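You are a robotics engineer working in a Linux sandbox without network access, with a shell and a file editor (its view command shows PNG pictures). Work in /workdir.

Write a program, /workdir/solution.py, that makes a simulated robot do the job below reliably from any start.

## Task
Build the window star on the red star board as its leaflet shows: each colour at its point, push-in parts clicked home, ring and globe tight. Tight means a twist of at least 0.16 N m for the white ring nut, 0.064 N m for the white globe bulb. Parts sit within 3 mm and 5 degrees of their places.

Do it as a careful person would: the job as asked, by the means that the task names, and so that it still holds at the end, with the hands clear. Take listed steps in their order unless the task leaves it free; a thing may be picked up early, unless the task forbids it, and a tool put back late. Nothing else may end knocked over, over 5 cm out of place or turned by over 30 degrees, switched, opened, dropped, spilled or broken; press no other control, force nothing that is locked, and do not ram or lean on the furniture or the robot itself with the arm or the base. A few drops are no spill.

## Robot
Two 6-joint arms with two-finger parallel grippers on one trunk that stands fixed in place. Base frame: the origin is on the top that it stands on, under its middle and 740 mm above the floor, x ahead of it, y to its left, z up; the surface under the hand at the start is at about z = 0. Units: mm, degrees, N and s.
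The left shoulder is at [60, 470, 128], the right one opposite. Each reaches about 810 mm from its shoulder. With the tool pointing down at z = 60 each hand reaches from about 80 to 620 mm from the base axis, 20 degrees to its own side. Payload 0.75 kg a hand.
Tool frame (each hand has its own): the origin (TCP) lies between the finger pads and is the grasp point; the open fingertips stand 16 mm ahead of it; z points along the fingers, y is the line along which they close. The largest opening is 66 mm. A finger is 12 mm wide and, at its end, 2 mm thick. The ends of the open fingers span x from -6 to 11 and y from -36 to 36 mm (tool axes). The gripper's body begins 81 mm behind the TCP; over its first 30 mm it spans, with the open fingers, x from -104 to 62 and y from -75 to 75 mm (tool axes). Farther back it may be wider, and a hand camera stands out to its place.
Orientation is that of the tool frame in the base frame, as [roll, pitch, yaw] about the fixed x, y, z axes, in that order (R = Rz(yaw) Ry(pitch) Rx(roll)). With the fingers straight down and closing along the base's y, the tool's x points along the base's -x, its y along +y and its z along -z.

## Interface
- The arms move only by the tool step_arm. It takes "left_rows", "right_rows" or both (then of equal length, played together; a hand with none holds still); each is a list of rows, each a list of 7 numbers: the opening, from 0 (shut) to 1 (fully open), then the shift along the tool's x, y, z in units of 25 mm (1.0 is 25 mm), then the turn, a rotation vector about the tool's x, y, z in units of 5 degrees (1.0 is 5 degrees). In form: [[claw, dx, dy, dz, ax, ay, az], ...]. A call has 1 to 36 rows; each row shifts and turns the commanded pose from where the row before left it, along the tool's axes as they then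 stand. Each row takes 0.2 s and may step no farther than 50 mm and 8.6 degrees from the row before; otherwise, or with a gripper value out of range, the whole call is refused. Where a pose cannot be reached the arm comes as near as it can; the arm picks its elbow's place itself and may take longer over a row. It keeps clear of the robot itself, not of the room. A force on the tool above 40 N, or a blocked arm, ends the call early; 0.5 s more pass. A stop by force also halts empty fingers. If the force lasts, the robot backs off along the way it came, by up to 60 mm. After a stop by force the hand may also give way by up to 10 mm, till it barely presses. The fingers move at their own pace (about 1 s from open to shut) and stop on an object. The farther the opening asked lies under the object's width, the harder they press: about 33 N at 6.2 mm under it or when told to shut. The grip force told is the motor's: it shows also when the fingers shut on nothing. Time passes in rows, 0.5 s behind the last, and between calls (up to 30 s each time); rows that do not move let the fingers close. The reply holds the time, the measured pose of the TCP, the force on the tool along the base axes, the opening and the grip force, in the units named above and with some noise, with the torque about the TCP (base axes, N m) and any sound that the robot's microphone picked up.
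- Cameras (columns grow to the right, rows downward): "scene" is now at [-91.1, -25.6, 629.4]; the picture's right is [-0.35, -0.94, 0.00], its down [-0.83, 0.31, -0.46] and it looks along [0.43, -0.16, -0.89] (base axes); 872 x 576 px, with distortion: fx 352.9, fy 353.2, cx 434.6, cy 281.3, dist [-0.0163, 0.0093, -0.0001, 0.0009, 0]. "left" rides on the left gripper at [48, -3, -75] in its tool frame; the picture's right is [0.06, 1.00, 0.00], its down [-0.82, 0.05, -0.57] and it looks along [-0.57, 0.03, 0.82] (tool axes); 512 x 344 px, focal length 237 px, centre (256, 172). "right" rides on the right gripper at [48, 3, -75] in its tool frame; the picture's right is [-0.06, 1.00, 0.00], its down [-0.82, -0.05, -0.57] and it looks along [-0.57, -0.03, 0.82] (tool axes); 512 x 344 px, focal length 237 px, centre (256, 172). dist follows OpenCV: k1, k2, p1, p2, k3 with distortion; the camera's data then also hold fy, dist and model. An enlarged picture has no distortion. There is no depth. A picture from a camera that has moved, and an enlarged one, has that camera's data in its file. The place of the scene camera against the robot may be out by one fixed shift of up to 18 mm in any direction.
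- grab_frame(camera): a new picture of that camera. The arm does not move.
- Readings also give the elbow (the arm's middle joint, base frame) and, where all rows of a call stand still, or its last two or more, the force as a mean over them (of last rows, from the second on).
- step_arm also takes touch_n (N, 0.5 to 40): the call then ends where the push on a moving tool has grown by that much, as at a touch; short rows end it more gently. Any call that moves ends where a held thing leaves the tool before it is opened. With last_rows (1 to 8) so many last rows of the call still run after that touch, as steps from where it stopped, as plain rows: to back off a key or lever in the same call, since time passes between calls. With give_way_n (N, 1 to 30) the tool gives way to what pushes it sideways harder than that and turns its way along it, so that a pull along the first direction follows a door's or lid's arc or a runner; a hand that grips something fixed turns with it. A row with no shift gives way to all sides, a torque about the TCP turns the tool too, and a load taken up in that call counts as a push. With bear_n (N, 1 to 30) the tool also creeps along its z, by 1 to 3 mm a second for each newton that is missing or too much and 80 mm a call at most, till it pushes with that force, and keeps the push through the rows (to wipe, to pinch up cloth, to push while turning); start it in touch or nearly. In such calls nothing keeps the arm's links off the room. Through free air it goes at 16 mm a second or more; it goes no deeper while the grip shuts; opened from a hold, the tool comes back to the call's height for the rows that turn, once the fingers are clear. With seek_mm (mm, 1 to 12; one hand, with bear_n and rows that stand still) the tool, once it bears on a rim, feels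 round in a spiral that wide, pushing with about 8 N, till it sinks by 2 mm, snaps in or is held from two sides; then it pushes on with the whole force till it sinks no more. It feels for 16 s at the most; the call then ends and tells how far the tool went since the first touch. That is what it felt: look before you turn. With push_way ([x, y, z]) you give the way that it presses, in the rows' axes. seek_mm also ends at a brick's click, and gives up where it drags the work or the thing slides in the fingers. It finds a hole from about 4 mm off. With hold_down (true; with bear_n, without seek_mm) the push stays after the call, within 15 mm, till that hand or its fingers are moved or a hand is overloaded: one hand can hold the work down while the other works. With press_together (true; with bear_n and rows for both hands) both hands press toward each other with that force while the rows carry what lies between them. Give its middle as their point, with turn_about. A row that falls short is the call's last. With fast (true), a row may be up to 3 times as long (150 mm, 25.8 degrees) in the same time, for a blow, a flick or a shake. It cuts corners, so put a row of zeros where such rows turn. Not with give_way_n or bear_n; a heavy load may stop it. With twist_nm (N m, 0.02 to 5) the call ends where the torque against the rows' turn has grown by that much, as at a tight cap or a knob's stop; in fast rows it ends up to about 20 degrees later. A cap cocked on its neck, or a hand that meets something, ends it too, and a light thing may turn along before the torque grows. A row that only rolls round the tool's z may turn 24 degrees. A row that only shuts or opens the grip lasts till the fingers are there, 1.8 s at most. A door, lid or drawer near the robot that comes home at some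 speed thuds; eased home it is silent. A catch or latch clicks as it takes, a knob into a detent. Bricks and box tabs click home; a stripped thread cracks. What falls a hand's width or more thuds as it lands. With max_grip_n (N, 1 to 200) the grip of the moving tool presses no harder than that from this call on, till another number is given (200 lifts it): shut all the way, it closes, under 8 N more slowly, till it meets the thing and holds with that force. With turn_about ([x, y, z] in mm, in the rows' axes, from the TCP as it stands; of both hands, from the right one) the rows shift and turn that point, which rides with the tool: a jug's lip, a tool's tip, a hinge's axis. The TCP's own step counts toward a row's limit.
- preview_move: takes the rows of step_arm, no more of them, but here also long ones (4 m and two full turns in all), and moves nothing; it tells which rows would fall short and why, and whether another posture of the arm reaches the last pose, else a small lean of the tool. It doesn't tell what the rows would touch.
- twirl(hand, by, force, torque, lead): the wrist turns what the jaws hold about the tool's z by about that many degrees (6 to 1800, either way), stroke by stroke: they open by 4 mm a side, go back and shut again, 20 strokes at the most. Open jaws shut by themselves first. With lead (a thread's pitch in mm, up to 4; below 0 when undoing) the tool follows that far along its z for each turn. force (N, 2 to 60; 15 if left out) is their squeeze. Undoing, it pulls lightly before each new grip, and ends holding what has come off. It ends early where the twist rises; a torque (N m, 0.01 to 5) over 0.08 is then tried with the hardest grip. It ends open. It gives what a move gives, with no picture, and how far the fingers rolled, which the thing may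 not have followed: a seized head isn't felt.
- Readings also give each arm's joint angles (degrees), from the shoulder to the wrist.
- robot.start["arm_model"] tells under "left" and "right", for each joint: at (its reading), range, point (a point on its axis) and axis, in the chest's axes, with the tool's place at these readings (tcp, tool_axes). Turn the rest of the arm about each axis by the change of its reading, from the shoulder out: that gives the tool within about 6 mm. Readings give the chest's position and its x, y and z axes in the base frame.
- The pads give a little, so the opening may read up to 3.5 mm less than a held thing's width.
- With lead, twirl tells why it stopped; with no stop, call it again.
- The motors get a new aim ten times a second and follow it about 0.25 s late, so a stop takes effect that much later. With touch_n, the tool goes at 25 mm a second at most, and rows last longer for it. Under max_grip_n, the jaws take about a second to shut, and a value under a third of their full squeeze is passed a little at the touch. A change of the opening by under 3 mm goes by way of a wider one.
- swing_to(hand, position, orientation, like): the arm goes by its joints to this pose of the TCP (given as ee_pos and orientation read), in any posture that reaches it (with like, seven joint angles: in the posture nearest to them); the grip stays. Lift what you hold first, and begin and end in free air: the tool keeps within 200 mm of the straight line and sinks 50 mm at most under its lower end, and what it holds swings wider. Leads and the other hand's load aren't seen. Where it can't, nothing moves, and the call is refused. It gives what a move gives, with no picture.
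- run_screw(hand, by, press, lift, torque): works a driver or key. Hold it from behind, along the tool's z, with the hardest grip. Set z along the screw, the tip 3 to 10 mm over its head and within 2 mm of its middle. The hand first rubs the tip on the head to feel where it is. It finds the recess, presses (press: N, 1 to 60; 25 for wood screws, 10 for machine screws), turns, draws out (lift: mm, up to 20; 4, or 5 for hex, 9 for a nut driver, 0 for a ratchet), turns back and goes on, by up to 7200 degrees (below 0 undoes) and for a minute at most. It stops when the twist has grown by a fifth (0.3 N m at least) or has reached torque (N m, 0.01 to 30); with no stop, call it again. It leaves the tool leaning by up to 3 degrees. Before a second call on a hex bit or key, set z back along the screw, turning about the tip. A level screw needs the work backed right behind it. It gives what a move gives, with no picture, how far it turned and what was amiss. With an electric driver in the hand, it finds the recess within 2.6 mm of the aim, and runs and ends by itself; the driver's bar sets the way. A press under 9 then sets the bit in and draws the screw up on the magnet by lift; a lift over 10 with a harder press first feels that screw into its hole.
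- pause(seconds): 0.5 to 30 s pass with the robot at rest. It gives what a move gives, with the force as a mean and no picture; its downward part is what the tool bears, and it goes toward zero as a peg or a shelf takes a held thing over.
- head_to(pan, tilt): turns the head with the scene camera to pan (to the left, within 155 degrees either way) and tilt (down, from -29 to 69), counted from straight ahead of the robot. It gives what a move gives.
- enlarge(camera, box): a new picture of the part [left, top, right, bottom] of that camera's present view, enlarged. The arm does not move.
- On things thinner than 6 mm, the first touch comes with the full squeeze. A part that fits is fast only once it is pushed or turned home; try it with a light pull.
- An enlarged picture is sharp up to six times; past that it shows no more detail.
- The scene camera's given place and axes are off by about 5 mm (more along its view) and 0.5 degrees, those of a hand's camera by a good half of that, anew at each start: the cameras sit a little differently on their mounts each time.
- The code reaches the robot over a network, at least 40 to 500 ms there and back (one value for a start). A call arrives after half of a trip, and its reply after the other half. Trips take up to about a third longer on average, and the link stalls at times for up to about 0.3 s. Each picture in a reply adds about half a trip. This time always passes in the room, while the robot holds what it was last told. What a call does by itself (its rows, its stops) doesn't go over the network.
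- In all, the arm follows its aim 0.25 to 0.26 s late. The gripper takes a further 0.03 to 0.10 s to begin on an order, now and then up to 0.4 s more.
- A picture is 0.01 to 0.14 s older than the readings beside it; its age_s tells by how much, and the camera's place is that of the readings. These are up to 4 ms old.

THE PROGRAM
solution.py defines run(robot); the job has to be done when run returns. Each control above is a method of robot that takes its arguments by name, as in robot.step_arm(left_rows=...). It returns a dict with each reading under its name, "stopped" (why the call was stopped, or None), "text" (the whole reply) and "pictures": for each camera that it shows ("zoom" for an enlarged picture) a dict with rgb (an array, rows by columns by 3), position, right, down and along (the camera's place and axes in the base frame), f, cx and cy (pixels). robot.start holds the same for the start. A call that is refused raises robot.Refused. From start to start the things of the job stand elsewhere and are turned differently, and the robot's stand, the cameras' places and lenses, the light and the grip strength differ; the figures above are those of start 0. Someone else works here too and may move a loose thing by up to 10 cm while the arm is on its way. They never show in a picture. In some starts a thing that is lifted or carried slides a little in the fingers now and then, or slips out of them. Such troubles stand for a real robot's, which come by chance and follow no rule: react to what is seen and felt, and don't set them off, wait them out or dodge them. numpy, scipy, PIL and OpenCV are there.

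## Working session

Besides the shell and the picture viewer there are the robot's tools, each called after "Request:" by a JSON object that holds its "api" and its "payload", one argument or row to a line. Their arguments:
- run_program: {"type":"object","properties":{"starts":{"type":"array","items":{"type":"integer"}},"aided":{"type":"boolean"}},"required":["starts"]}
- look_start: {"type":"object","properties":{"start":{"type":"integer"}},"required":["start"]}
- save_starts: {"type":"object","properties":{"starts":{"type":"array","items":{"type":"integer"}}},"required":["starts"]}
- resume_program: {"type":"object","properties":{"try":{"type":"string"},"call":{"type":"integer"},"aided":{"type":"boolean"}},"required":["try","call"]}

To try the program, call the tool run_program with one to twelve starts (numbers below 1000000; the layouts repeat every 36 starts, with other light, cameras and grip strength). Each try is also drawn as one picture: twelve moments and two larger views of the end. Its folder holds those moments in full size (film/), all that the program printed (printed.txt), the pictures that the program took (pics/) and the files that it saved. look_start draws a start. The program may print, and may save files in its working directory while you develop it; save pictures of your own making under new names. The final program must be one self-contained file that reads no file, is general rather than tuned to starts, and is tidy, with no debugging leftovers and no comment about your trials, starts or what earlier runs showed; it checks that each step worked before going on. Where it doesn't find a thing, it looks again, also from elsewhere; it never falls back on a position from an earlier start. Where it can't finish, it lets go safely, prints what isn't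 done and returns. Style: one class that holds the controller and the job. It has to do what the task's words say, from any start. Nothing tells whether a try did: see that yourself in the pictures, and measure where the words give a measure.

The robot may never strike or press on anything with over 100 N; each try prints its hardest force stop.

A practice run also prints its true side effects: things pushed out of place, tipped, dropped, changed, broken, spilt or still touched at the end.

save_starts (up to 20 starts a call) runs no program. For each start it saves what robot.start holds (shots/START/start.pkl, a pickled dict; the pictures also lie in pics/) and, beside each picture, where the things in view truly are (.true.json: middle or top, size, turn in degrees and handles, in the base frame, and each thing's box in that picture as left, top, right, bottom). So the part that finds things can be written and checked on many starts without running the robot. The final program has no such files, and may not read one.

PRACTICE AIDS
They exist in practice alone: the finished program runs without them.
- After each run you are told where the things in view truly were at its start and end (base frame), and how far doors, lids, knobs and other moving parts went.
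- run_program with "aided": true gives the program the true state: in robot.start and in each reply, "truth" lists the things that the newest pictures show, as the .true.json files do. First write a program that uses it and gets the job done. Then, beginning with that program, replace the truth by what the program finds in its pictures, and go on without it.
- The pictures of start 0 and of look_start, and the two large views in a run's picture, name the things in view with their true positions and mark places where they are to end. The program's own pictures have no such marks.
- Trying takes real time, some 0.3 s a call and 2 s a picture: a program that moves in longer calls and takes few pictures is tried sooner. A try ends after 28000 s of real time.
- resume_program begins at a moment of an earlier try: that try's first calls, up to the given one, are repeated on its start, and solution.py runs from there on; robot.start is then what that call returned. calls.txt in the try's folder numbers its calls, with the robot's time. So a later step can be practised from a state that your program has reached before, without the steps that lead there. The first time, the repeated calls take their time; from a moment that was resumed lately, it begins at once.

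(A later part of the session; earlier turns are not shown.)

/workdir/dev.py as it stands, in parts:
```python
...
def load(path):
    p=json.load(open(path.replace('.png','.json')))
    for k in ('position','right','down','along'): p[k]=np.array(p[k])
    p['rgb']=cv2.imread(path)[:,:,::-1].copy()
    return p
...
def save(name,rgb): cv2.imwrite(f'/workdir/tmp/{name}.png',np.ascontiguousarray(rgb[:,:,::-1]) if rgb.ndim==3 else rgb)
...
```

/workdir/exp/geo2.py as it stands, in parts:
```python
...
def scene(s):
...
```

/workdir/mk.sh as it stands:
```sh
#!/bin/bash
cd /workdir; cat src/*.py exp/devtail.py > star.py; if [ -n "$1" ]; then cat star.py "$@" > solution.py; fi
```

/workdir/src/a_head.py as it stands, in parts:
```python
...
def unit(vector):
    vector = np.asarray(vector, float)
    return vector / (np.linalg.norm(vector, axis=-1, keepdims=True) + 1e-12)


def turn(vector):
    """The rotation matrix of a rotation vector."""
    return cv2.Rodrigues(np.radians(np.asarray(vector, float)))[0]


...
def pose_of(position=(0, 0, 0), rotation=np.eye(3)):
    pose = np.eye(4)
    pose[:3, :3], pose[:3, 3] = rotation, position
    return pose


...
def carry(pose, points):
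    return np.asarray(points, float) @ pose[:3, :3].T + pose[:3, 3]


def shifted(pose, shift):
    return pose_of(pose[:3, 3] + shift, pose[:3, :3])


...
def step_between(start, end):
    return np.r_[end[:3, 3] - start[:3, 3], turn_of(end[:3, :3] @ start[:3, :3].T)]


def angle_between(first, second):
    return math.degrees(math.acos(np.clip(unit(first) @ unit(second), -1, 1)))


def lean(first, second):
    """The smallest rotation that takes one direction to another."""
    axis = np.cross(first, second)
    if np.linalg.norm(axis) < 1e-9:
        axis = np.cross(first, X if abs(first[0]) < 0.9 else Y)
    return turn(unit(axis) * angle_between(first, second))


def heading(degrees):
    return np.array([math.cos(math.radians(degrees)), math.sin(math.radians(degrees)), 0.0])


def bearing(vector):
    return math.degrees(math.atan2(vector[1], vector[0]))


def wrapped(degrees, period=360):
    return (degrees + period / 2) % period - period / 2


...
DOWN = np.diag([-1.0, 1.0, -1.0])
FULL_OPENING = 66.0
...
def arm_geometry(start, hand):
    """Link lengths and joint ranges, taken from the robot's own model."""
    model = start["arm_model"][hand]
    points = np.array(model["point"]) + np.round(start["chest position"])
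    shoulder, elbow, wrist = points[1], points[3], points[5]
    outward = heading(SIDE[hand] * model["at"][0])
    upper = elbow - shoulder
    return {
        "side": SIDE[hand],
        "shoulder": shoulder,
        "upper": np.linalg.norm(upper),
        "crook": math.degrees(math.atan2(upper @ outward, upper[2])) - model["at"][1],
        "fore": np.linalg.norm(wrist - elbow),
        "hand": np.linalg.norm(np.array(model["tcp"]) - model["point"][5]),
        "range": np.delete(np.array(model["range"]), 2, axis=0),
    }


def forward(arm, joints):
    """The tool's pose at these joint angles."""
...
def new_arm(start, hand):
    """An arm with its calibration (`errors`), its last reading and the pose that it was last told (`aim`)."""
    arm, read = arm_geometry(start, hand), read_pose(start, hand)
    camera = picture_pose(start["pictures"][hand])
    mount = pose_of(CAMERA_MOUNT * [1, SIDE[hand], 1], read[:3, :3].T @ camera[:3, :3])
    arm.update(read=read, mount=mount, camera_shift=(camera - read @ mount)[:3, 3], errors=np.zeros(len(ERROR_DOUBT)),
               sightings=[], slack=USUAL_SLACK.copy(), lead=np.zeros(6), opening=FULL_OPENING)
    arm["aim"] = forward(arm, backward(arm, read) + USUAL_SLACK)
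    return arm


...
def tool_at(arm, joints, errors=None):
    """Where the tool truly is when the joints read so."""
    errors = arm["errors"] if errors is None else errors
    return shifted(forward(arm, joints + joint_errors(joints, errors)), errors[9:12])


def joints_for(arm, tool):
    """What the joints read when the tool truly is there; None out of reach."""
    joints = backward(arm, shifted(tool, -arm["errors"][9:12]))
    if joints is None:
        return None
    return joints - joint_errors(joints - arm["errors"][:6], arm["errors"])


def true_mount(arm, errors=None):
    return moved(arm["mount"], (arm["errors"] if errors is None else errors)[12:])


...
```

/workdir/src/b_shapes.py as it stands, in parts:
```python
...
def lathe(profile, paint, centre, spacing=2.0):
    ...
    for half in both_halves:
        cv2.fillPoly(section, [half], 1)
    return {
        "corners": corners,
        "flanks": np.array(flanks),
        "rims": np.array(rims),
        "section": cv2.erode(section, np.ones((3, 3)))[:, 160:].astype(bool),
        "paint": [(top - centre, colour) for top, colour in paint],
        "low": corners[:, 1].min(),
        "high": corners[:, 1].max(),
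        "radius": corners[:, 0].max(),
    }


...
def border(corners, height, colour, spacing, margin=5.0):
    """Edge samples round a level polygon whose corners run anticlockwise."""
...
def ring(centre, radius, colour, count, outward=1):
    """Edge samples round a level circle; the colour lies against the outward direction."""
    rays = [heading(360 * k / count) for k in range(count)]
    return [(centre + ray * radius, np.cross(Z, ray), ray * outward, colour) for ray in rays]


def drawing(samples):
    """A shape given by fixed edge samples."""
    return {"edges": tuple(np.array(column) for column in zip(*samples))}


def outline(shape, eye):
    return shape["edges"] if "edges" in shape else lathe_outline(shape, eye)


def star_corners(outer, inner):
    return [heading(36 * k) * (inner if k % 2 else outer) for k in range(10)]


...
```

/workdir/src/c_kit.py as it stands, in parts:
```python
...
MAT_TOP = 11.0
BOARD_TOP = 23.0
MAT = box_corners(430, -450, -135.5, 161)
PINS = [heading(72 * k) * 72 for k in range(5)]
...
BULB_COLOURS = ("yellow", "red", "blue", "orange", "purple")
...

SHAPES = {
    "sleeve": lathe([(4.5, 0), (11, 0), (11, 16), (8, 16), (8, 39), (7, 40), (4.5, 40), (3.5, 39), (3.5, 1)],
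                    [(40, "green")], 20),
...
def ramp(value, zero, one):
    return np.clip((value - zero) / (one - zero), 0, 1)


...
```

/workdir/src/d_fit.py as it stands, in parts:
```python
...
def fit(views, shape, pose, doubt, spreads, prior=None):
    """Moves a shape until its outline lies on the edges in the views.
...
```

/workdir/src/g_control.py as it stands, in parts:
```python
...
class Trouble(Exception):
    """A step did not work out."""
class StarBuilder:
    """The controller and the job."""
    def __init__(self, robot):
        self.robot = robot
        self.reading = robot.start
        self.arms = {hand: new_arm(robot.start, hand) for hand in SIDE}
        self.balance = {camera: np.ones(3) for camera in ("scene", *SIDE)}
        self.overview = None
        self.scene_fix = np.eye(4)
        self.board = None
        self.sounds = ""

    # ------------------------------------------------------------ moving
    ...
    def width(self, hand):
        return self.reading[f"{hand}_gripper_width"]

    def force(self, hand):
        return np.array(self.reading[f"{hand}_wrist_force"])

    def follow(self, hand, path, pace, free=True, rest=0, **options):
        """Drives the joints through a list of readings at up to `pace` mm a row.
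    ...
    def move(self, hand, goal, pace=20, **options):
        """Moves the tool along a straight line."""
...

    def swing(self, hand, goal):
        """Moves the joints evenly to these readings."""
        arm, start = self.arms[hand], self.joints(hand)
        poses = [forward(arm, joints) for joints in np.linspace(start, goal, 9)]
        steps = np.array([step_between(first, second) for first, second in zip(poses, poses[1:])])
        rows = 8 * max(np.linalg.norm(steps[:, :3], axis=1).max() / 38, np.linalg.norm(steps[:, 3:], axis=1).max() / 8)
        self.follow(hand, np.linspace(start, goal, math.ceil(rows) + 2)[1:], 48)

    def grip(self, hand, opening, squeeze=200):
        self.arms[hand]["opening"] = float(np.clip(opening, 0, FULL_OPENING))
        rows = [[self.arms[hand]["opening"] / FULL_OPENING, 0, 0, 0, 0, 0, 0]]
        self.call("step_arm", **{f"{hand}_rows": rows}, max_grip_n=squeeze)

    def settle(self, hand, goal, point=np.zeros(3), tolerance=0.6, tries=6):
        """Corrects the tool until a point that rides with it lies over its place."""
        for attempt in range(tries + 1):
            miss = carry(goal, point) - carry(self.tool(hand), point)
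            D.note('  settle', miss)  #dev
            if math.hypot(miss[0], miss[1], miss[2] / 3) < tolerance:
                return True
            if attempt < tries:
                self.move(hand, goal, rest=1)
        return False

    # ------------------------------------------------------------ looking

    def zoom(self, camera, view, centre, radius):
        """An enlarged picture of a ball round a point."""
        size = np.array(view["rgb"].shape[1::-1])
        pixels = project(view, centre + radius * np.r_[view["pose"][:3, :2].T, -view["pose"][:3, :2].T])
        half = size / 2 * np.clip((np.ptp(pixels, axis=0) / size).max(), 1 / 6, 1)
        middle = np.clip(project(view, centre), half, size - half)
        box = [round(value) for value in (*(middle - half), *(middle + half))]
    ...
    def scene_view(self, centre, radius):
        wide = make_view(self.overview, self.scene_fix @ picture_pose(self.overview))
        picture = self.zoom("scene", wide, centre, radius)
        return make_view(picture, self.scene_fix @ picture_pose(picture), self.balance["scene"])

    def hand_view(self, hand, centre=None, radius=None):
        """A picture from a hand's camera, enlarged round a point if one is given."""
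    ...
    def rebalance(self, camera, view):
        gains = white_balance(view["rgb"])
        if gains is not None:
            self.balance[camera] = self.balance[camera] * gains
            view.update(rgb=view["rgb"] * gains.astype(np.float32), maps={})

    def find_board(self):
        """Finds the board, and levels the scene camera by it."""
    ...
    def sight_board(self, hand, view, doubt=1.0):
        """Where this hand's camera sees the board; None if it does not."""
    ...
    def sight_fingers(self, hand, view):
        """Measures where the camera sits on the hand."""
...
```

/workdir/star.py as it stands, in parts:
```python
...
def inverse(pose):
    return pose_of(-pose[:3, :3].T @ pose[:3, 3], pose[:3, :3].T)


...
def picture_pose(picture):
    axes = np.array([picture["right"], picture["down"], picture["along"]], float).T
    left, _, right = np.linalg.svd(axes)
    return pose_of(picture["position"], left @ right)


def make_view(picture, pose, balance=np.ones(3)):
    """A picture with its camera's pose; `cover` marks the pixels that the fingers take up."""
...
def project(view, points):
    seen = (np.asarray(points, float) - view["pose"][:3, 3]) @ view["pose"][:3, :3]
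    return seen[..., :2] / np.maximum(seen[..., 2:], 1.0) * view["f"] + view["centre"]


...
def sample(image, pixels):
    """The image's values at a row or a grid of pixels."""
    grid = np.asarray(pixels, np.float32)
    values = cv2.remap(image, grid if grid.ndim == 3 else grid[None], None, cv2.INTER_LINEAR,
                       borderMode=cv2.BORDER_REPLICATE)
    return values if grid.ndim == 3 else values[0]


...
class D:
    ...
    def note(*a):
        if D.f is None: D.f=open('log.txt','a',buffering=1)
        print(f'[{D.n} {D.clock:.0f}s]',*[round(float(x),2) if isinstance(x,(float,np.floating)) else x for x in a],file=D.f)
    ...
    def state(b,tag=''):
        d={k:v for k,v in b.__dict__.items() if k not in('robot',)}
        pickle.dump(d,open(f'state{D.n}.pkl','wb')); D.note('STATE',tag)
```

View /workdir/tmp/a.png

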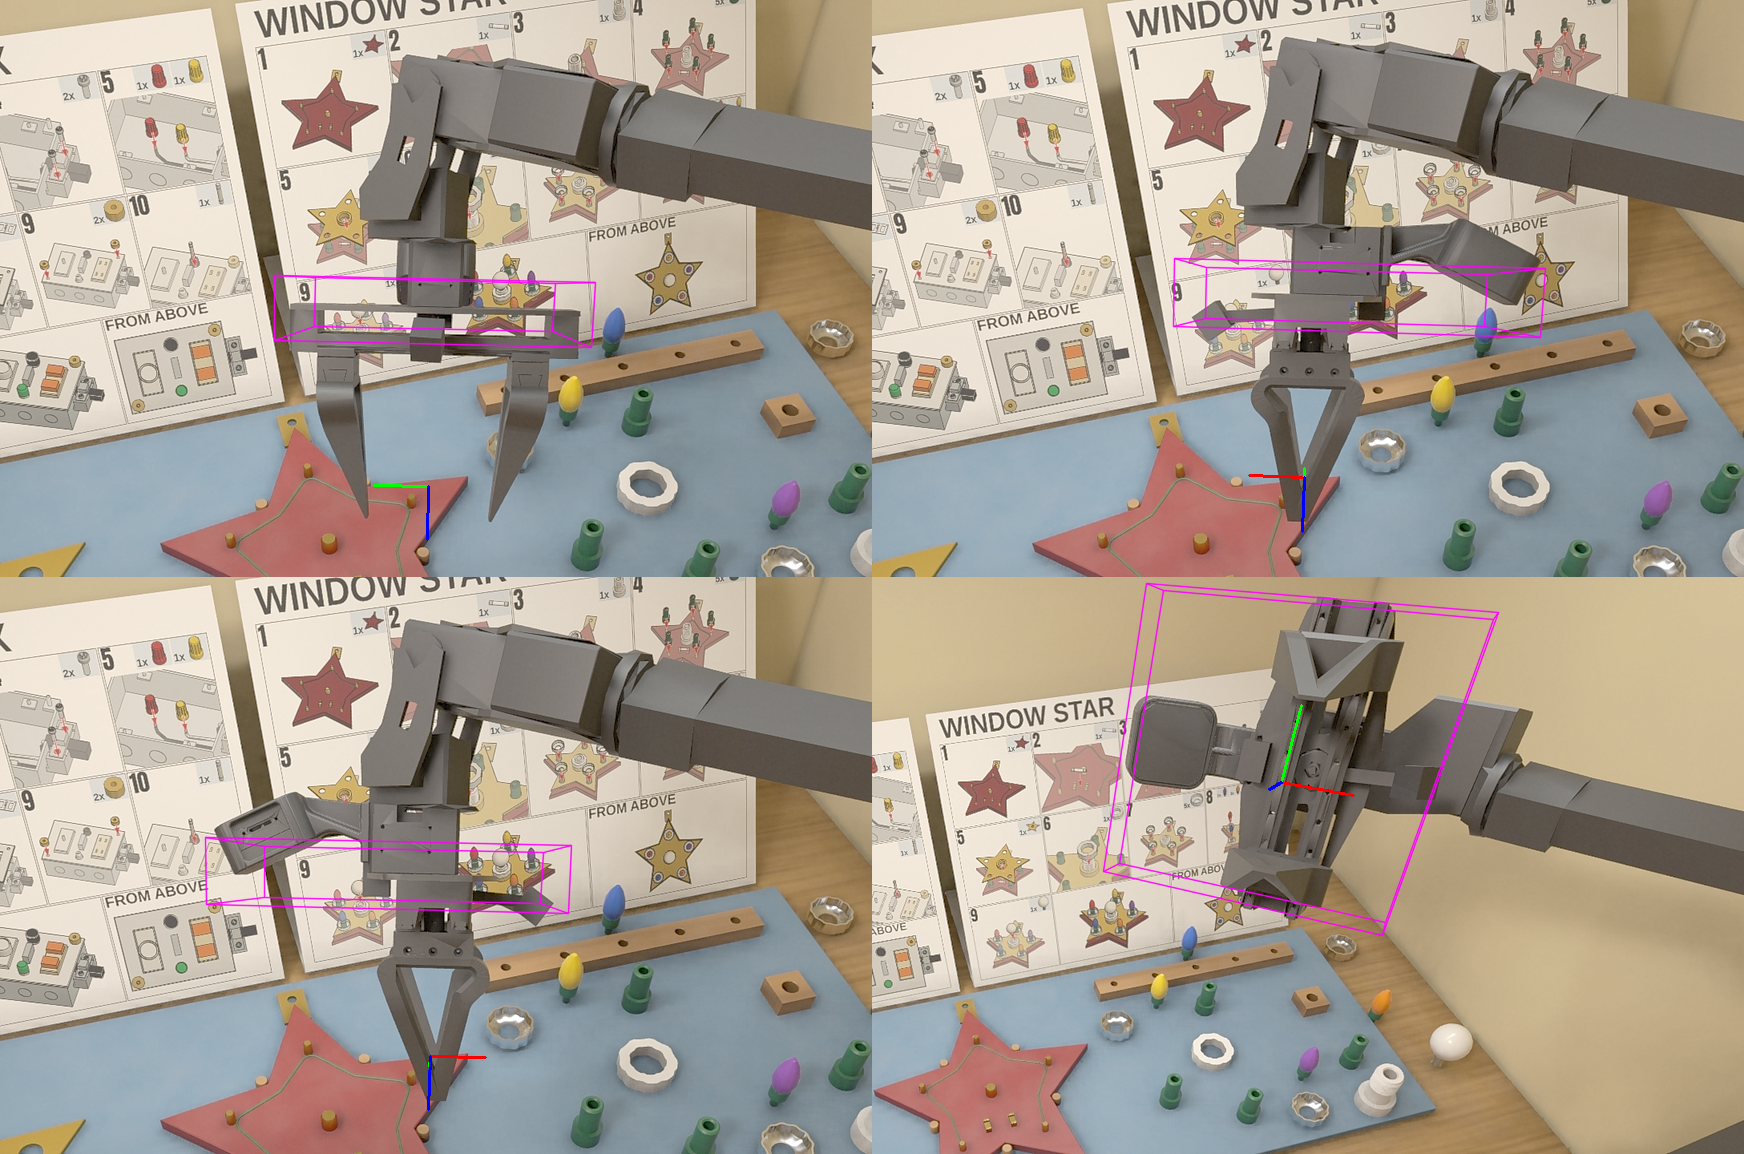

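```bash
cd /workdir && cat >> dev.py <<'EOF'
def ortho(view,c,half,z,res=2,step=20):
    import star as S
    hx,hy=(half,half) if np.isscalar(half) else half
    xs=c[0]+hx-(np.arange(int(2*hx*res))+.5)/res; ys=c[1]+hy-(np.arange(int(2*hy*res))+.5)/res
    P=np.stack(np.broadcast_arrays(xs[:,None],ys[None],z),-1)
    im=np.clip(255*(S.sample(view['rgb'],S.project(view,P))/220)**.7,0,255).astype(np.uint8)
    for x in range(-1000,1000,step):
        for y in range(-1000,1000,step):
            cv2.circle(im,(int((hy-y)*res),int((hx-x)*res)),2 if x%100==0 and y%100==0 else 1,(255,0,255) if x and y else (0,255,255),-1)
    return im
EOF
sed -i 's/,21)/,23)/; s/0,0,21/0,0,23/' exp/geo2.py; cat > tmp/v.py <<'EOF'
import sys; sys.path[:0]=['/workdir','/workdir/exp']
from dev import *
import star as S
from geo2 import scene
V,t=scene(1)
a=ortho(V[1],(393,210),125,14,3,10)
st=pickle.load(open(glob.glob(f'runs/007_start1/state*.pkl')[0],'rb'))
p=load('runs/007_start1/pics/'+sorted(f for f in os.listdir('runs/007_start1/pics') if f.endswith('scene.png'))[-1])
v=S.make_view(p,S.inverse(st['board'])@st['scene_fix']@S.picture_pose(p))
b=ortho(v,(0,0),(450,700),0,.75,50)
save('a',np.hstack([a,np.pad(b,((0,75),(0,0),(0,0)))]))
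EOF
python tmp/v.py
```

```text
1 [365.47 -83.81  10.3 ] [ 0.32 -0.21 -0.05] 0.8638320962578284
```

View /workdir/tmp/a.png

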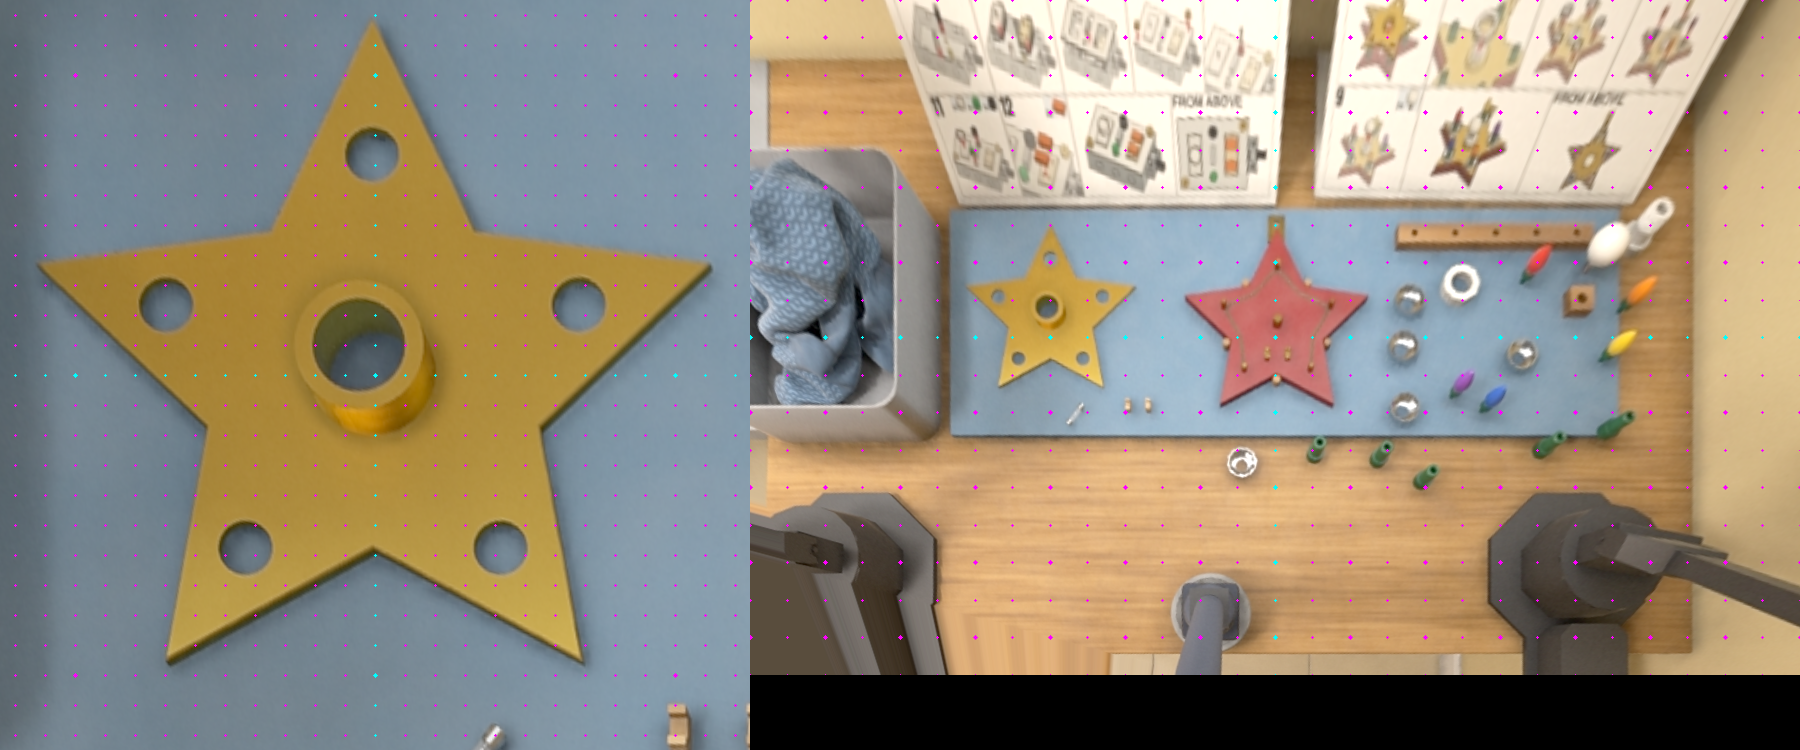

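```bash
cd /workdir && python - <<'EOF'
s=open('src/a_head.py').read()
s=s.replace('''def heading(degrees):''','''def axis_pose(centre, axis):
    """A pose with its z along this axis and its y level."""
    return pose_of(centre, turn(Z * bearing(axis)) @ turn(Y * angle_between(Z, axis)))


def heading(degrees):''')
open('src/a_head.py','w').write(s)
s=open('src/b_shapes.py').read()
s=s.replace('''    return {
        "corners": corners,''','''    low, high, balls = corners[:, 1].min(), corners[:, 1].max(), []
    levels = np.linspace(low, high, math.ceil((high - low) / 8) + 1)
    for bottom, top in zip(levels, levels[1:]):
        slab = section[round((bottom + 64.3) * 5):round((top + 63.7) * 5)]
        radius, middle = np.flatnonzero(slab.any(axis=0))[-1] / 5 - 32, (bottom + top) / 2
        count = 1 if radius < 5 else math.ceil(radius)
        balls += [(*(heading(360 * k / count) * max(radius - 4.5, 0) + Z * middle), min(radius + 0.5, 5.2))
                  for k in range(count)]
    return {
        "balls": np.array(balls),
        "corners": corners,''').replace('''"low": corners[:, 1].min(),
        "high": corners[:, 1].max(),''','''"low": low,
        "high": high,''')
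open('src/b_shapes.py','w').write(s)
s=open('src/c_kit.py').read()
s=s.replace('''SHAPES = {
''','''def gold_star():
    """Its origin lies in the middle of its underside."""
    edges = border(star_corners(118, 58), 3, "gold", 4) + ring(Z * 16, 15, "any", 24, -1)
    for pin in PINS:
        edges += ring(pin + Z * 3, 9, "any", 12, -1)
    plate = [(*(point * share - Z * 1.5), 2.5) for point, *_ in border(star_corners(115, 56), 3, "gold", 12, 0)
             for share in ([1, 1, 1], [0.6, 0.6, 1])]
    collar = [(*(heading(30 * k) * 15 + Z * 10), 6.5) for k in range(12)]
    return {**drawing(edges), "balls": np.array(plate + collar), "low": 0.0, "high": 16.0, "radius": 118.0}


SHAPES = {
    "star": gold_star(),
''')
open('src/c_kit.py','w').write(s)
EOF
cat > src/f_plan.py <<'EOF'
# ---------------------------------------------------------------- keeping clear

PINCH = np.array([3.7, 0.0, 13.0])
# Boxes (x, y, z ranges) round the gripper's half with y > 0: rail, camera stalk, motor, housing, wrist.
BODY = np.array([((-28, 21), (0, 75), (-97, -68)), ((20, 63), (0, 13), (-98, -73)), ((-47, 12), (0, 22), (-135, -85)),
                 ((-127, -45), (0, 25), (-140, -96)), ((-42, 42), (0, 42), (-225, -130))], float)
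# The bench in the board's frame: bulb rack, globe stand, fuse rest, basket; where the leaflets and the wall begin.
BLOCKS = np.array([((109, 131), (-411, -155), (0, 23.5)), ((22, 52), (-411, -375), (0, 23.5)),
                   ((-106, -88), (162, 200), (0, 24)), ((-150, 200), (445, 800), (0, 150))])
LEAFLET_FOOT, LEAFLET_END, LEAFLET_LEAN, WALL = 172.0, -480.0, 30.0, -562.0


def balls_of(kind, pose):
    balls = SHAPES[kind]["balls"]
    return np.c_[carry(pose, balls[:, :3]), balls[:, 3]]


def finger_boxes(opening):
    depths = (0, 3, 7, 12, 18, 26, 38, 86)
    return np.array([((max(-1.2 - 0.37 * far, -31), 8.6 + 0.24 * far),
                      (opening / 2 + 0.1 * near, opening / 2 + min(2 + 0.44 * far, 28)), (16 - far, 16 - near))
                     for near, far in zip(depths, depths[1:])])


def box_gaps(boxes, points):
    """The distance from each point to the nearest box; below zero inside one."""
    beyond = np.maximum(boxes[:, None, :, 0] - points, points - boxes[:, None, :, 1])
    return (np.linalg.norm(np.maximum(beyond, 0), axis=2) + np.minimum(beyond.max(axis=2), 0)).min(axis=0)


def box_points(boxes):
    """The corners of these boxes and of their mirror images."""
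    corners = np.concatenate([boxes[:, (0, 1, 2), ends] for ends in itertools.product((0, 1), repeat=3)])
    return np.r_[corners, corners * [1, -1, 1]]


def beyond_star(points):
    """How far points in the board's frame lie outside its outline."""
    angle = np.radians(np.abs(wrapped(np.degrees(np.arctan2(points[..., 1], points[..., 0])), 72)))
    radius = np.hypot(points[..., 0], points[..., 1])
    return np.maximum(0.438 * (radius * np.cos(angle) - 125) + 0.899 * radius * np.sin(angle), radius - 125)


def beyond_mat(points):
    low, high = np.min(MAT, axis=0), np.max(MAT, axis=0)
    return np.maximum(low - points[..., :2], points[..., :2] - high).max(axis=-1)


def floor_gaps(room, points):
    """The distance of points from the table, the mat and the board."""
    points = carry(inverse(room["board"]), points)
    height = points[:, 2]
    return np.min([height, np.maximum(beyond_mat(points), height - MAT_TOP),
                   np.maximum(beyond_star(points), height - BOARD_TOP)], axis=0)


def furniture_gaps(room, points):
    """The distance of points from the blocks, the leaflets, the wall and the robot's posts."""
    local = carry(inverse(room["board"]), points)
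    facing = turn(Y * LEAFLET_LEAN) @ -X
    gaps = [box_gaps(BLOCKS, local), local[:, 1] - WALL,
            np.maximum((local - X * LEAFLET_FOOT) @ facing, LEAFLET_END - local[:, 1])]
    for x, y, radius, height in room["posts"]:
        gaps.append(np.maximum(np.hypot(points[:, 0] - x, points[:, 1] - y) - radius, points[:, 2] - height))
    return np.min(gaps, axis=0)


def clearance(room, tool, boxes):
    """The room that these boxes of the gripper have: to the floor, and to everything else."""
    points = carry(tool, box_points(boxes))
    balls = carry(inverse(tool), room["balls"][:, :3])
    balls[:, 1] = np.abs(balls[:, 1])
    near = ((balls > boxes[:, :, 0].min(axis=0) - 30) & (balls < boxes[:, :, 1].max(axis=0) + 30)).all(axis=1)
    to_balls = (box_gaps(boxes, balls[near]) - room["balls"][near, 3]).min(initial=25)
    return floor_gaps(room, points).min(), min(furniture_gaps(room, points).min(), to_balls)


def load_clearance(room, balls):
    """The room that a carried thing has."""
    points, others = balls[:, :3], room["balls"]
    others = others[((others[:, :3] > points.min(axis=0) - 35) & (others[:, :3] < points.max(axis=0) + 35)).all(axis=1)]
    gaps = (np.linalg.norm(points[:, None] - others[:, :3], axis=2) - others[:, 3]).min(axis=1, initial=30)
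    return (np.min([gaps, floor_gaps(room, points), furniture_gaps(room, points)], axis=0) - balls[:, 3]).min()


def strain(arm, joints):
    """How awkward a posture is; infinite where the arm cannot hold it."""
    if joints is None:
        return math.inf
    spare = np.minimum(joints - arm["range"][:, 0], arm["range"][:, 1] - joints).min()
    bend = joints[2] - arm["crook"]
    if spare < 5 or bend < 20 or joints[4] < 14:
        return math.inf
    return (2 * ramp(spare, 15, 5) + 6 * ramp(bend, 60, 20) ** 2 + 3 * ramp(joints[4], 40, 14) ** 2
            + abs(joints[3]) / 60 + abs(joints[5]) / 200)


def grip_pose(height, spin, tilt, pinch=PINCH):
    """The tool's pose in a part's frame: pinching its axis at a height, leaning from it by tilt."""
    return pose_of(Z * height, turn(Z * spin) @ turn(Y * -tilt) @ DOWN) @ pose_of(-pinch)


def hover_over(tool, share=1.0):
    return shifted(tool, share * (25 * Z - 20 * tool[:3, 2]))


def pose_cost(room, arm, tools, opening):
    """How awkward and how tight a row of tool poses is; infinite if one of them will not do."""
    cost = max(strain(arm, joints_for(arm, tool)) for tool in (tools[0], tools[-1]))
    body, fingers = math.inf, math.inf
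    for tool in tools:
        if math.isinf(cost) or body < 7 or fingers < 1:
            return math.inf
        body = min(body, *clearance(room, tool, BODY))
        floor, aside = clearance(room, tool, finger_boxes(opening))
        fingers = min(fingers, aside if floor > -0.5 else floor)
    if body < 7 or fingers < 1:
        return math.inf
    return cost + 8 * ramp(body, 22, 7) ** 2 + 10 * ramp(fingers, 9, 1) ** 2


def raised(arm, joints, height):
    """A posture with the tool lifted to a height, and drawn in as far as that takes."""
    tool = tool_at(arm, joints)
    inward = unit((arm["shoulder"] - tool[:3, 3]) * [1, 1, 0])
    for distance in range(0, 200, 15):
        lifted = joints_for(arm, shifted(tool, Z * max(height - tool[2, 3], 0) + inward * distance))
        if strain(arm, lifted) < math.inf and lifted[2] > min(joints[2], 50) - 1:
            return lifted
    return joints


def route(room, arm, start, goal, opening, load):
    """The postures by which the arm gets clear from one to another; load holds balls in the tool's frame."""
    def gap(joints):
        tool = tool_at(arm, joints)
        gaps = [*clearance(room, tool, BODY), *clearance(room, tool, finger_boxes(opening))]
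        if load is not None:
            gaps.append(load_clearance(room, np.c_[carry(tool, load[:, :3]), load[:, 3]]))
        return min(gaps)

    def shortfall(stops):
        worst = 0.0
        for first, second in zip(stops, stops[1:]):
            count = math.ceil((np.abs(second - first) * [1, 1, 1, 0.5, 0.5, 0.3]).max() / 2.5) + 1
            for joints in np.linspace(first, second, count + 1)[1:]:
                wanted = min(22, *(own - 1 + 1.5 * np.abs(joints - end).max() for end, own in ends))
                worst = max(worst, wanted - gap(joints))
        return worst

    ends, best = [(start, gap(start)), (goal, gap(goal))], None
    for height, tucked in ((0, False), (115, False), (170, False), (230, False), (170, True), (0, True)):
        stops = [start, raised(arm, start, height), raised(arm, goal, height), goal]
        if tucked:
            stops[2:2] = [np.array([max(end[0], 12), -15, 100, 0, 95, end[5]]) for end in (start, goal)]
        lacking = shortfall(stops)
        if best is None or lacking < best[0] - 1:
            best = lacking, stops[1:]
        if lacking <= 0:
            break
    return best[1]


EOF
python - <<'EOF'
s=open('/workdir/src/g_control.py').read()
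a=s.index('    def swing('); b=s.index('    def grip(')
s=s[:a]+'''    def swing(self, hand, stops):
        """Moves the joints evenly from posture to posture."""
        arm, path = self.arms[hand], [self.joints(hand)]
        for stop in stops:
            poses = [forward(arm, joints) for joints in np.linspace(path[-1], stop, 9)]
            steps = np.array([step_between(first, second) for first, second in zip(poses, poses[1:])])
            rows = max(np.linalg.norm(steps[:, :3], axis=1).max() / 4.5, np.linalg.norm(steps[:, 3:], axis=1).max())
            path += list(np.linspace(path[-1], stop, math.ceil(rows - 0.01) + 1)[1:])
        self.follow(hand, path[1:], 48, rest=1)

    def room(self, without=None):
        """All that the hands have to keep clear of."""
        balls = [balls_of(part["kind"], part["pose"]) for part in self.parts if part is not without]
        posts = [(0, 0, 55, 700)]
        for arm in self.arms.values():
            x, y, _ = arm["shoulder"] + arm["errors"][9:12]
            posts += [(x, y, 106, 10), (x, y, 68, 80), (x, y, 50, 150)]
        edge = [carry(self.board, [LEAFLET_FOOT, LEAFLET_END, 0] + turn(Y * LEAFLET_LEAN) @ Z * up) for up in range(0, 310, 15)]
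        studs = [carry(self.board, pin + Z * (BOARD_TOP + 7)) for pin in (*PINS, 0 * X, (-40, 13, -5), (-40, -13, -5))]
        return {"board": self.board, "posts": posts, "balls": np.vstack([*balls, [(*point, 7) for point in edge + studs]])}

    def travel(self, hand, goal):
        """Takes the tool, and what it holds, to a pose by a clear way."""
        arm, joints = self.arms[hand], joints_for(self.arms[hand], goal)
        if joints is None:
            raise Trouble("out of reach")
        part = arm["part"]
        load = None if part is None else balls_of(part["kind"], arm["held"])
        self.swing(hand, route(self.room(part), arm, self.joints(hand), joints, max(self.width(hand), arm["opening"]), load))

'''+s[b:]
a=s.index('    def settle('); b=s.index('    # ------------------------------------------------------------ looking')
s=s[:a]+'''    def lower(self, hand, goal, point, tolerance, rounds=3):
        """Brings the tool down in short steps, steering a point that rides with it onto its place.

        The joints stick when they change direction, so they are kept going one way.
        """
        def miss():
            return carry(goal, point) - carry(self.tool(hand), point)

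        for attempt in range(rounds):
            if attempt or miss()[2] > -12:
                self.move(hand, shifted(goal, Z * 18))
            self.move(hand, shifted(goal, Z * 7), 8, rest=1)
            for height in (5, 3.4, 2, 0.8, -0.2):
                self.move(hand, shifted(self.tool(hand), miss() + Z * height), rest=1)
                D.note('  lower', miss())  #dev
                if height <= 2 and np.linalg.norm(miss()[:2]) < tolerance + 0.2 * attempt:
                    return

'''+s[b:]
s=s.replace('''        self.sounds = ""
''','''        self.parts = []
        self.sounds = ""
''')
s+='''    def calibrate_arm(self, hand):
        """Looks at the board from several sides."""
        arm = self.arms[hand]
        outward = bearing(self.board[:3, 3] - arm["shoulder"])
        beyond = max(np.linalg.norm((self.board[:3, 3] - arm["shoulder"])[:2]) - 500, 0)
        for back, height, tilt, roll in ((0, 150, 0, 0), (20, 125, 5, -70), (-30, 110, 0, 70), (130, 125, 20, 0)):
            position = self.board[:3, 3] - heading(outward) * (back + 0.35 * beyond) + Z * height
            rotation = turn(Z * outward) @ turn(Y * -(tilt + 0.14 * beyond)) @ DOWN @ turn(Z * roll)
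            self.travel(hand, pose_of(position, rotation))
            view = self.hand_view(hand)
            self.rebalance(hand, view)
            self.sight_fingers(hand, view)
            self.sight_board(hand, view, 6 if len(arm["sightings"]) < 4 else 2)

    def park(self, hand):
        self.travel(hand, pose_of(self.arms[hand]["shoulder"] + [190, 0, 200], DOWN))

'''
open('/workdir/src/g_control.py','w').write(s)
s=open('/workdir/src/a_head.py').read()
s=s.replace("opening=FULL_OPENING)","opening=FULL_OPENING, part=None, held=None)")
open('/workdir/src/a_head.py','w').write(s)
EOF
cat > exp/e6.py <<'EOF'
def kindof(name):
    w=name.split(); return {'globe':'globe','push-in':w[0]}.get(w[1],w[-1])
GR={'fuse':(0,6.4,(90,),PINCH),'holder':(13,28,(0,15),PINCH),'sleeve':(2,16,(0,15),PINCH),'star':(10,42,(30,),PINCH),'nut':(-1,44,(0,),Z*13),'cup':(3,37,(0,15),PINCH),'globe':(10,40,(0,),Z*8)}
for c in BULB_COLOURS: GR[c]=(5,18.4,(0,15),np.array([3,0,10.]))
def truths(b):
    b.parts=[]; off=b.board@pose_of([-372.5,85,0])
    for c in ([390,150,0],[250,-150,0],[250,-450,0],[450,-300,0],[450,-520,0]):
        b.scene_view(np.array(c),140)
        for t in D.last_truth:
            k=kindof(t['name']); p=carry(off,t['centre'])
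            if k in SHAPES and all(np.linalg.norm(p-q['c'])>3 for q in b.parts):
                b.parts.append(dict(kind=k,c=p,pose=axis_pose(p,heading(t['yaw']) if k=='fuse' else Z) if k!='star' else pose_of(p-[11,0,8],turn(Z*(t['yaw']+90)))))
    D.note('parts',len(b.parts))
def dump(tag,view,**k): pickle.dump(dict(view=dict(view,maps={},rgb=np.clip(view['rgb'],0,255).astype(np.uint8)),**k),open(f'v{D.n:04d}_{tag}.pkl','wb'))
def pick(b,hand,part,seat,tilts=None):
    kind=part['kind']; arm=b.arms[hand]; h,w,tl,pinch=GR[kind]; room=b.room(part); op=min(66,w+20); sh=SHAPES[kind]; best=[]
    for tilt in tilts or tl:
        if kind=='star':
            for s in range(0,360,12):
              for k in range(5):
                T=part['pose']@grip_pose(h,s,tilt,pinch); U=seat@grip_pose(h,s+72*k,tilt,pinch)
                best.append((pose_cost(room,arm,[T,hover_over(T)],op)+max(strain(arm,joints_for(arm,shifted(U,Z*z))) for z in (0,50)),tilt,s,s+72*k))
            continue
        c1=min((pose_cost(room,arm,[hover_over(part['pose']@grip_pose(h,s,tilt,pinch),f) for f in (0,.5,1)],op),s) for s in range(0,360,15))
        c2=min((pose_cost(room if kind!='fuse' else dict(room,balls=room['balls'][:-2]),arm,[shifted(seat@grip_pose(h,s,tilt,pinch),Z*z) for z in (0,40)],min(66,w+14)),s) for s in range(0,360,15 if kind!='fuse' else 180))
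        best.append((c1[0]+c2[0],tilt,c1[1],c2[1]))
    cost,tilt,s1,s2=min(best); D.note('PICK',kind,part['pose'][:3,3],cost,tilt,s1,s2)
    if cost==math.inf: raise Trouble('no grip')
    T=part['pose']@grip_pose(h,s1,tilt,pinch); arm['opening']=op
    b.travel(hand,hover_over(T))
    v=b.hand_view(hand,part['pose'][:3,3],42) if kind!='star' else b.hand_view(hand)
    r=fit([v],sh,part['pose'],[4,4,1,.3,.3,5 if kind in('fuse','star') else .01],[3,2,1,.5,.3]); D.note('look',step_between(part['pose'],r['pose']),r['share'],r['outer']); dump('look_'+kind,v,pose=r['pose'])
    part['pose']=r['pose']; T=part['pose']@grip_pose(h,s1,tilt,pinch)
    b.move(hand,hover_over(T,.4)); b.lower(hand,T,pinch,.8,1); b.move(hand,shifted(b.tool(hand),carry(T,pinch)-carry(b.tool(hand),pinch)),free=False)
    arm['held']=inverse(b.tool(hand))@part['pose']; D.note('before',arm['held'][:3,3],arm['held'][:3,2])
    b.grip(hand,0,8); b.grip(hand,0); arm['part']=part; D.note('grip',b.width(hand),b.reading[hand+'_finger_force'])
    b.move(hand,shifted(b.tool(hand),Z*40))
    return seat@grip_pose(h,s2,tilt,pinch)
def inhand(b,hand):
    arm=b.arms[hand]; kind=arm['part']['kind']
    v=b.hand_view(hand,(b.tool(hand)@arm['held'])[:3,3],32) if kind!='star' else b.hand_view(hand)
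    if kind!='star': v['cover']=None
    v['pose']=true_mount(arm)
    r=fit([v],SHAPES[kind],arm['held'],[1.5,1.5,1.5,2,3,2],[2,1,.5,.3,.3]); D.note('held',step_between(arm['held'],r['pose']),r['share'],r['outer']); dump('held_'+kind,v,pose=r['pose'],prior=arm['held'])
    arm['held']=r['pose']
def place(b,hand,seat,U,depth,press=20):
    arm=b.arms[hand]; part=arm['part']; kind=part['kind']; sh=SHAPES[kind]
    b.travel(hand,shifted(U,Z*(depth+22)))
    local=b.sight_board(hand,b.hand_view(hand)) if kind in('fuse','holder','sleeve') else None
    inhand(b,hand)
    s=seat if local is None else shifted(seat,carry(local@inverse(b.board),seat[:3,3])-seat[:3,3])
    P=U@arm['held']; R=lean(P[:3,2],s[:3,2])@P[:3,:3]
    if kind=='star': R=turn(Z*-wrapped(bearing(R[:,0])-bearing(s[:3,0]),72))@R
    U=pose_of(s[:3,3],R)@inverse(arm['held']); tip=carry(arm['held'],Z*(sh['low'] if kind!='fuse' else 0))
    b.lower(hand,shifted(U,Z*(depth+1.5)),tip,.6)
    dump('above_'+kind,b.scene_view(s[:3,3]+Z*10,50 if kind!='star' else 130),pose=b.tool(hand)@arm['held'])
    f0=b.force(hand); T0=b.tool(hand); d=0
    for i in range(30):
        d+=2.5 if depth<15 else 4
        b.follow(hand,[joints_for(arm,shifted(T0,-Z*d))],50,free=False)
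        D.note('  push',d,carry(b.tool(hand),tip)-carry(U,tip),b.force(hand)-f0,b.width(hand))
        if (b.force(hand)-f0)[2]>press: break
    inhand(b,hand); dump('in_'+kind,b.scene_view(s[:3,3]+Z*10,50 if kind!='star' else 130),pose=b.tool(hand)@arm['held'])
    b.follow(hand,[b.joints(hand)],10,free=False)
    part['pose']=seat
def release(b,hand):
    arm=b.arms[hand]; part=arm['part']; kind=part['kind']
    b.grip(hand,GR[kind][1]+14); arm['part']=None
    b.move(hand,hover_over(b.tool(hand)))
    v=b.hand_view(hand,part['pose'][:3,3],42) if kind!='star' else b.hand_view(hand)
    r=fit([v],SHAPES[kind],part['pose'],[2,2,4,2,2,2],[3,2,1,.5,.3]); D.note('after',step_between(part['pose'],r['pose']),r['share'],r['outer']); dump('after_'+kind,v,pose=r['pose'],prior=part['pose'])
    D.note('truth',[(t['centre'],t['tilt']) for t in D.last_truth if kindof(t['name'])==kind and abs(t['centre'][1]+85)<90])
    part['done']=True; D.state(b,kind)
def steps(b):
    S=[('fuse',axis_pose([-40,0,28],Y),6),('holder',pose_of(Z*48),14)]+[('sleeve',pose_of(p+Z*43),12) for p in PINS]+[('star',pose_of(Z*39),34),('nut',pose_of(Z*61),18)]
    S+=[('cup',pose_of(p+Z*49),21) for p in PINS]+[(c,pose_of(p+Z*78),12) for c,p in zip(BULB_COLOURS,PINS)]+[('globe',pose_of(Z*88),15)]
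    return [(k,b.board@s,d) for k,s,d in S]
EOF
cat > exp/e6a.py <<'EOF'
def run(robot):
    b=StarBuilder(robot); hand='right'
    b.move('right',pose_of([250,-500,330],DOWN),45)
    b.find_board(); truths(b); b.calibrate_arm(hand)
    for kind,seat,depth in steps(b)[:8]:
        part=[p for p in b.parts if p['kind']==kind and not p.get('done')][0]
        if kind=='star': b.park(hand); hand='left'; b.calibrate_arm(hand)
        U=pick(b,hand,part,seat); place(b,hand,seat,U,depth,22 if kind!='star' else 8); release(b,hand)
    b.park(hand); D.state(b)
EOF
./mk.sh exp/e6.py exp/e6a.py; python -c "import solution as S; print({k:len(v['balls']) for k,v in S.SHAPES.items()})"
```

```text
{'star': 132, 'sleeve': 46, 'holder': 109, 'nut': 44, 'globe': 115, 'cup': 38, 'fuse': 4, 'yellow': 50, 'red': 50, 'blue': 50, 'orange': 50, 'purple': 50}
```

Request:
{"api": "run_program", "payload": {
  "starts": [2],
  "aided": true
}}

```text
start 2: the program crashed; ended at 242 s after 231 calls; force stops 0; side effects: none; picture: runs/010_start2/film.png
truly, at the start (base frame, mm): gold star middle [389.0, 194.0, 19.0], turned -80.0 degrees; silver reflector cup middle [267.0, -398.0, 18.0], turned 180.0 degrees; silver reflector cup middle [199.0, -285.0, 7.0], turned -73.0 degrees; silver reflector cup middle [487.0, -564.0, 7.0], turned 27.0 degrees; silver reflector cup middle [181.0, -410.0, 7.0], turned 148.0 degrees; silver reflector cup middle [430.0, -244.0, 18.0], turned 70.0 degrees; glass fuse middle [184.0, -161.0, 3.0], turned 98.0 degrees; white lamp holder middle [262.0, -473.0, 36.0], turned 163.0 degrees; white ring nut middle [367.0, -334.0, 17.0], turned -15.0 degrees; white globe bulb middle [294.0, -576.0, 30.0], turned -159.0 degrees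; green lamp sleeve middle [321.0, -266.0, 31.0], turned -11.0 degrees; yellow push-in bulb middle [451.0, -301.0, 38.0], turned -92.0 degrees; green lamp sleeve middle [317.0, -477.0, 31.0], turned -163.0 degrees; red push-in bulb middle [226.0, -203.0, 27.0], turned -170.0 degrees; green lamp sleeve middle [282.0, -337.0, 31.0], turned 135.0 degrees; blue push-in bulb middle [516.0, -365.0, 38.0], turned 139.0 degrees
truly, at the end (base frame, mm): gold star middle [389.0, 194.0, 19.0], turned -80.0 degrees; silver reflector cup middle [267.0, -398.0, 18.0], turned 180.0 degrees; silver reflector cup middle [199.0, -285.0, 7.0], turned -73.0 degrees; silver reflector cup middle [181.0, -410.0, 7.0], turned 148.0 degrees; silver reflector cup middle [430.0, -244.0, 18.0], turned 70.0 degrees; glass fuse middle [334.0, -81.0, 30.0], turned 90.0 degrees; white lamp holder middle [381.0, -77.0, 53.0], turned -150.0 degrees; white ring nut middle [367.0, -334.0, 17.0], turned -15.0 degrees; white globe bulb middle [294.0, -576.0, 30.0], turned -159.0 degrees; green lamp sleeve middle [373.0, -284.0, 31.0], turned 30.0 degrees; yellow push-in bulb middle [451.0, -301.0, 38.0], turned -92.0 degrees; red push-in bulb middle [226.0, -203.0, 27.0], turned -170.0 degrees; green lamp sleeve middle [316.0, -42.0, 43.0], turned 167.0 degrees; green lamp sleeve middle [433.0, -354.0, 31.0], turned -34.0 degrees; green lamp sleeve middle [200.0, -346.0, 20.0], turned -163.0 degrees; purple push-in bulb middle [310.0, -414.0, 38.0], turned 7.0 degrees
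Traceback (most recent call last):
  File "solution.py", line 1088, in run
    part=[p for p in b.parts if p['kind']==kind and not p.get('done')][0]
         ~~~~~~~~~~~~~~~~~~~~~~~~~~~~~~~~~~~~~~~~~~~~~~~~~~~~~~~~~~~~~^^^
IndexError: list index out of range
```

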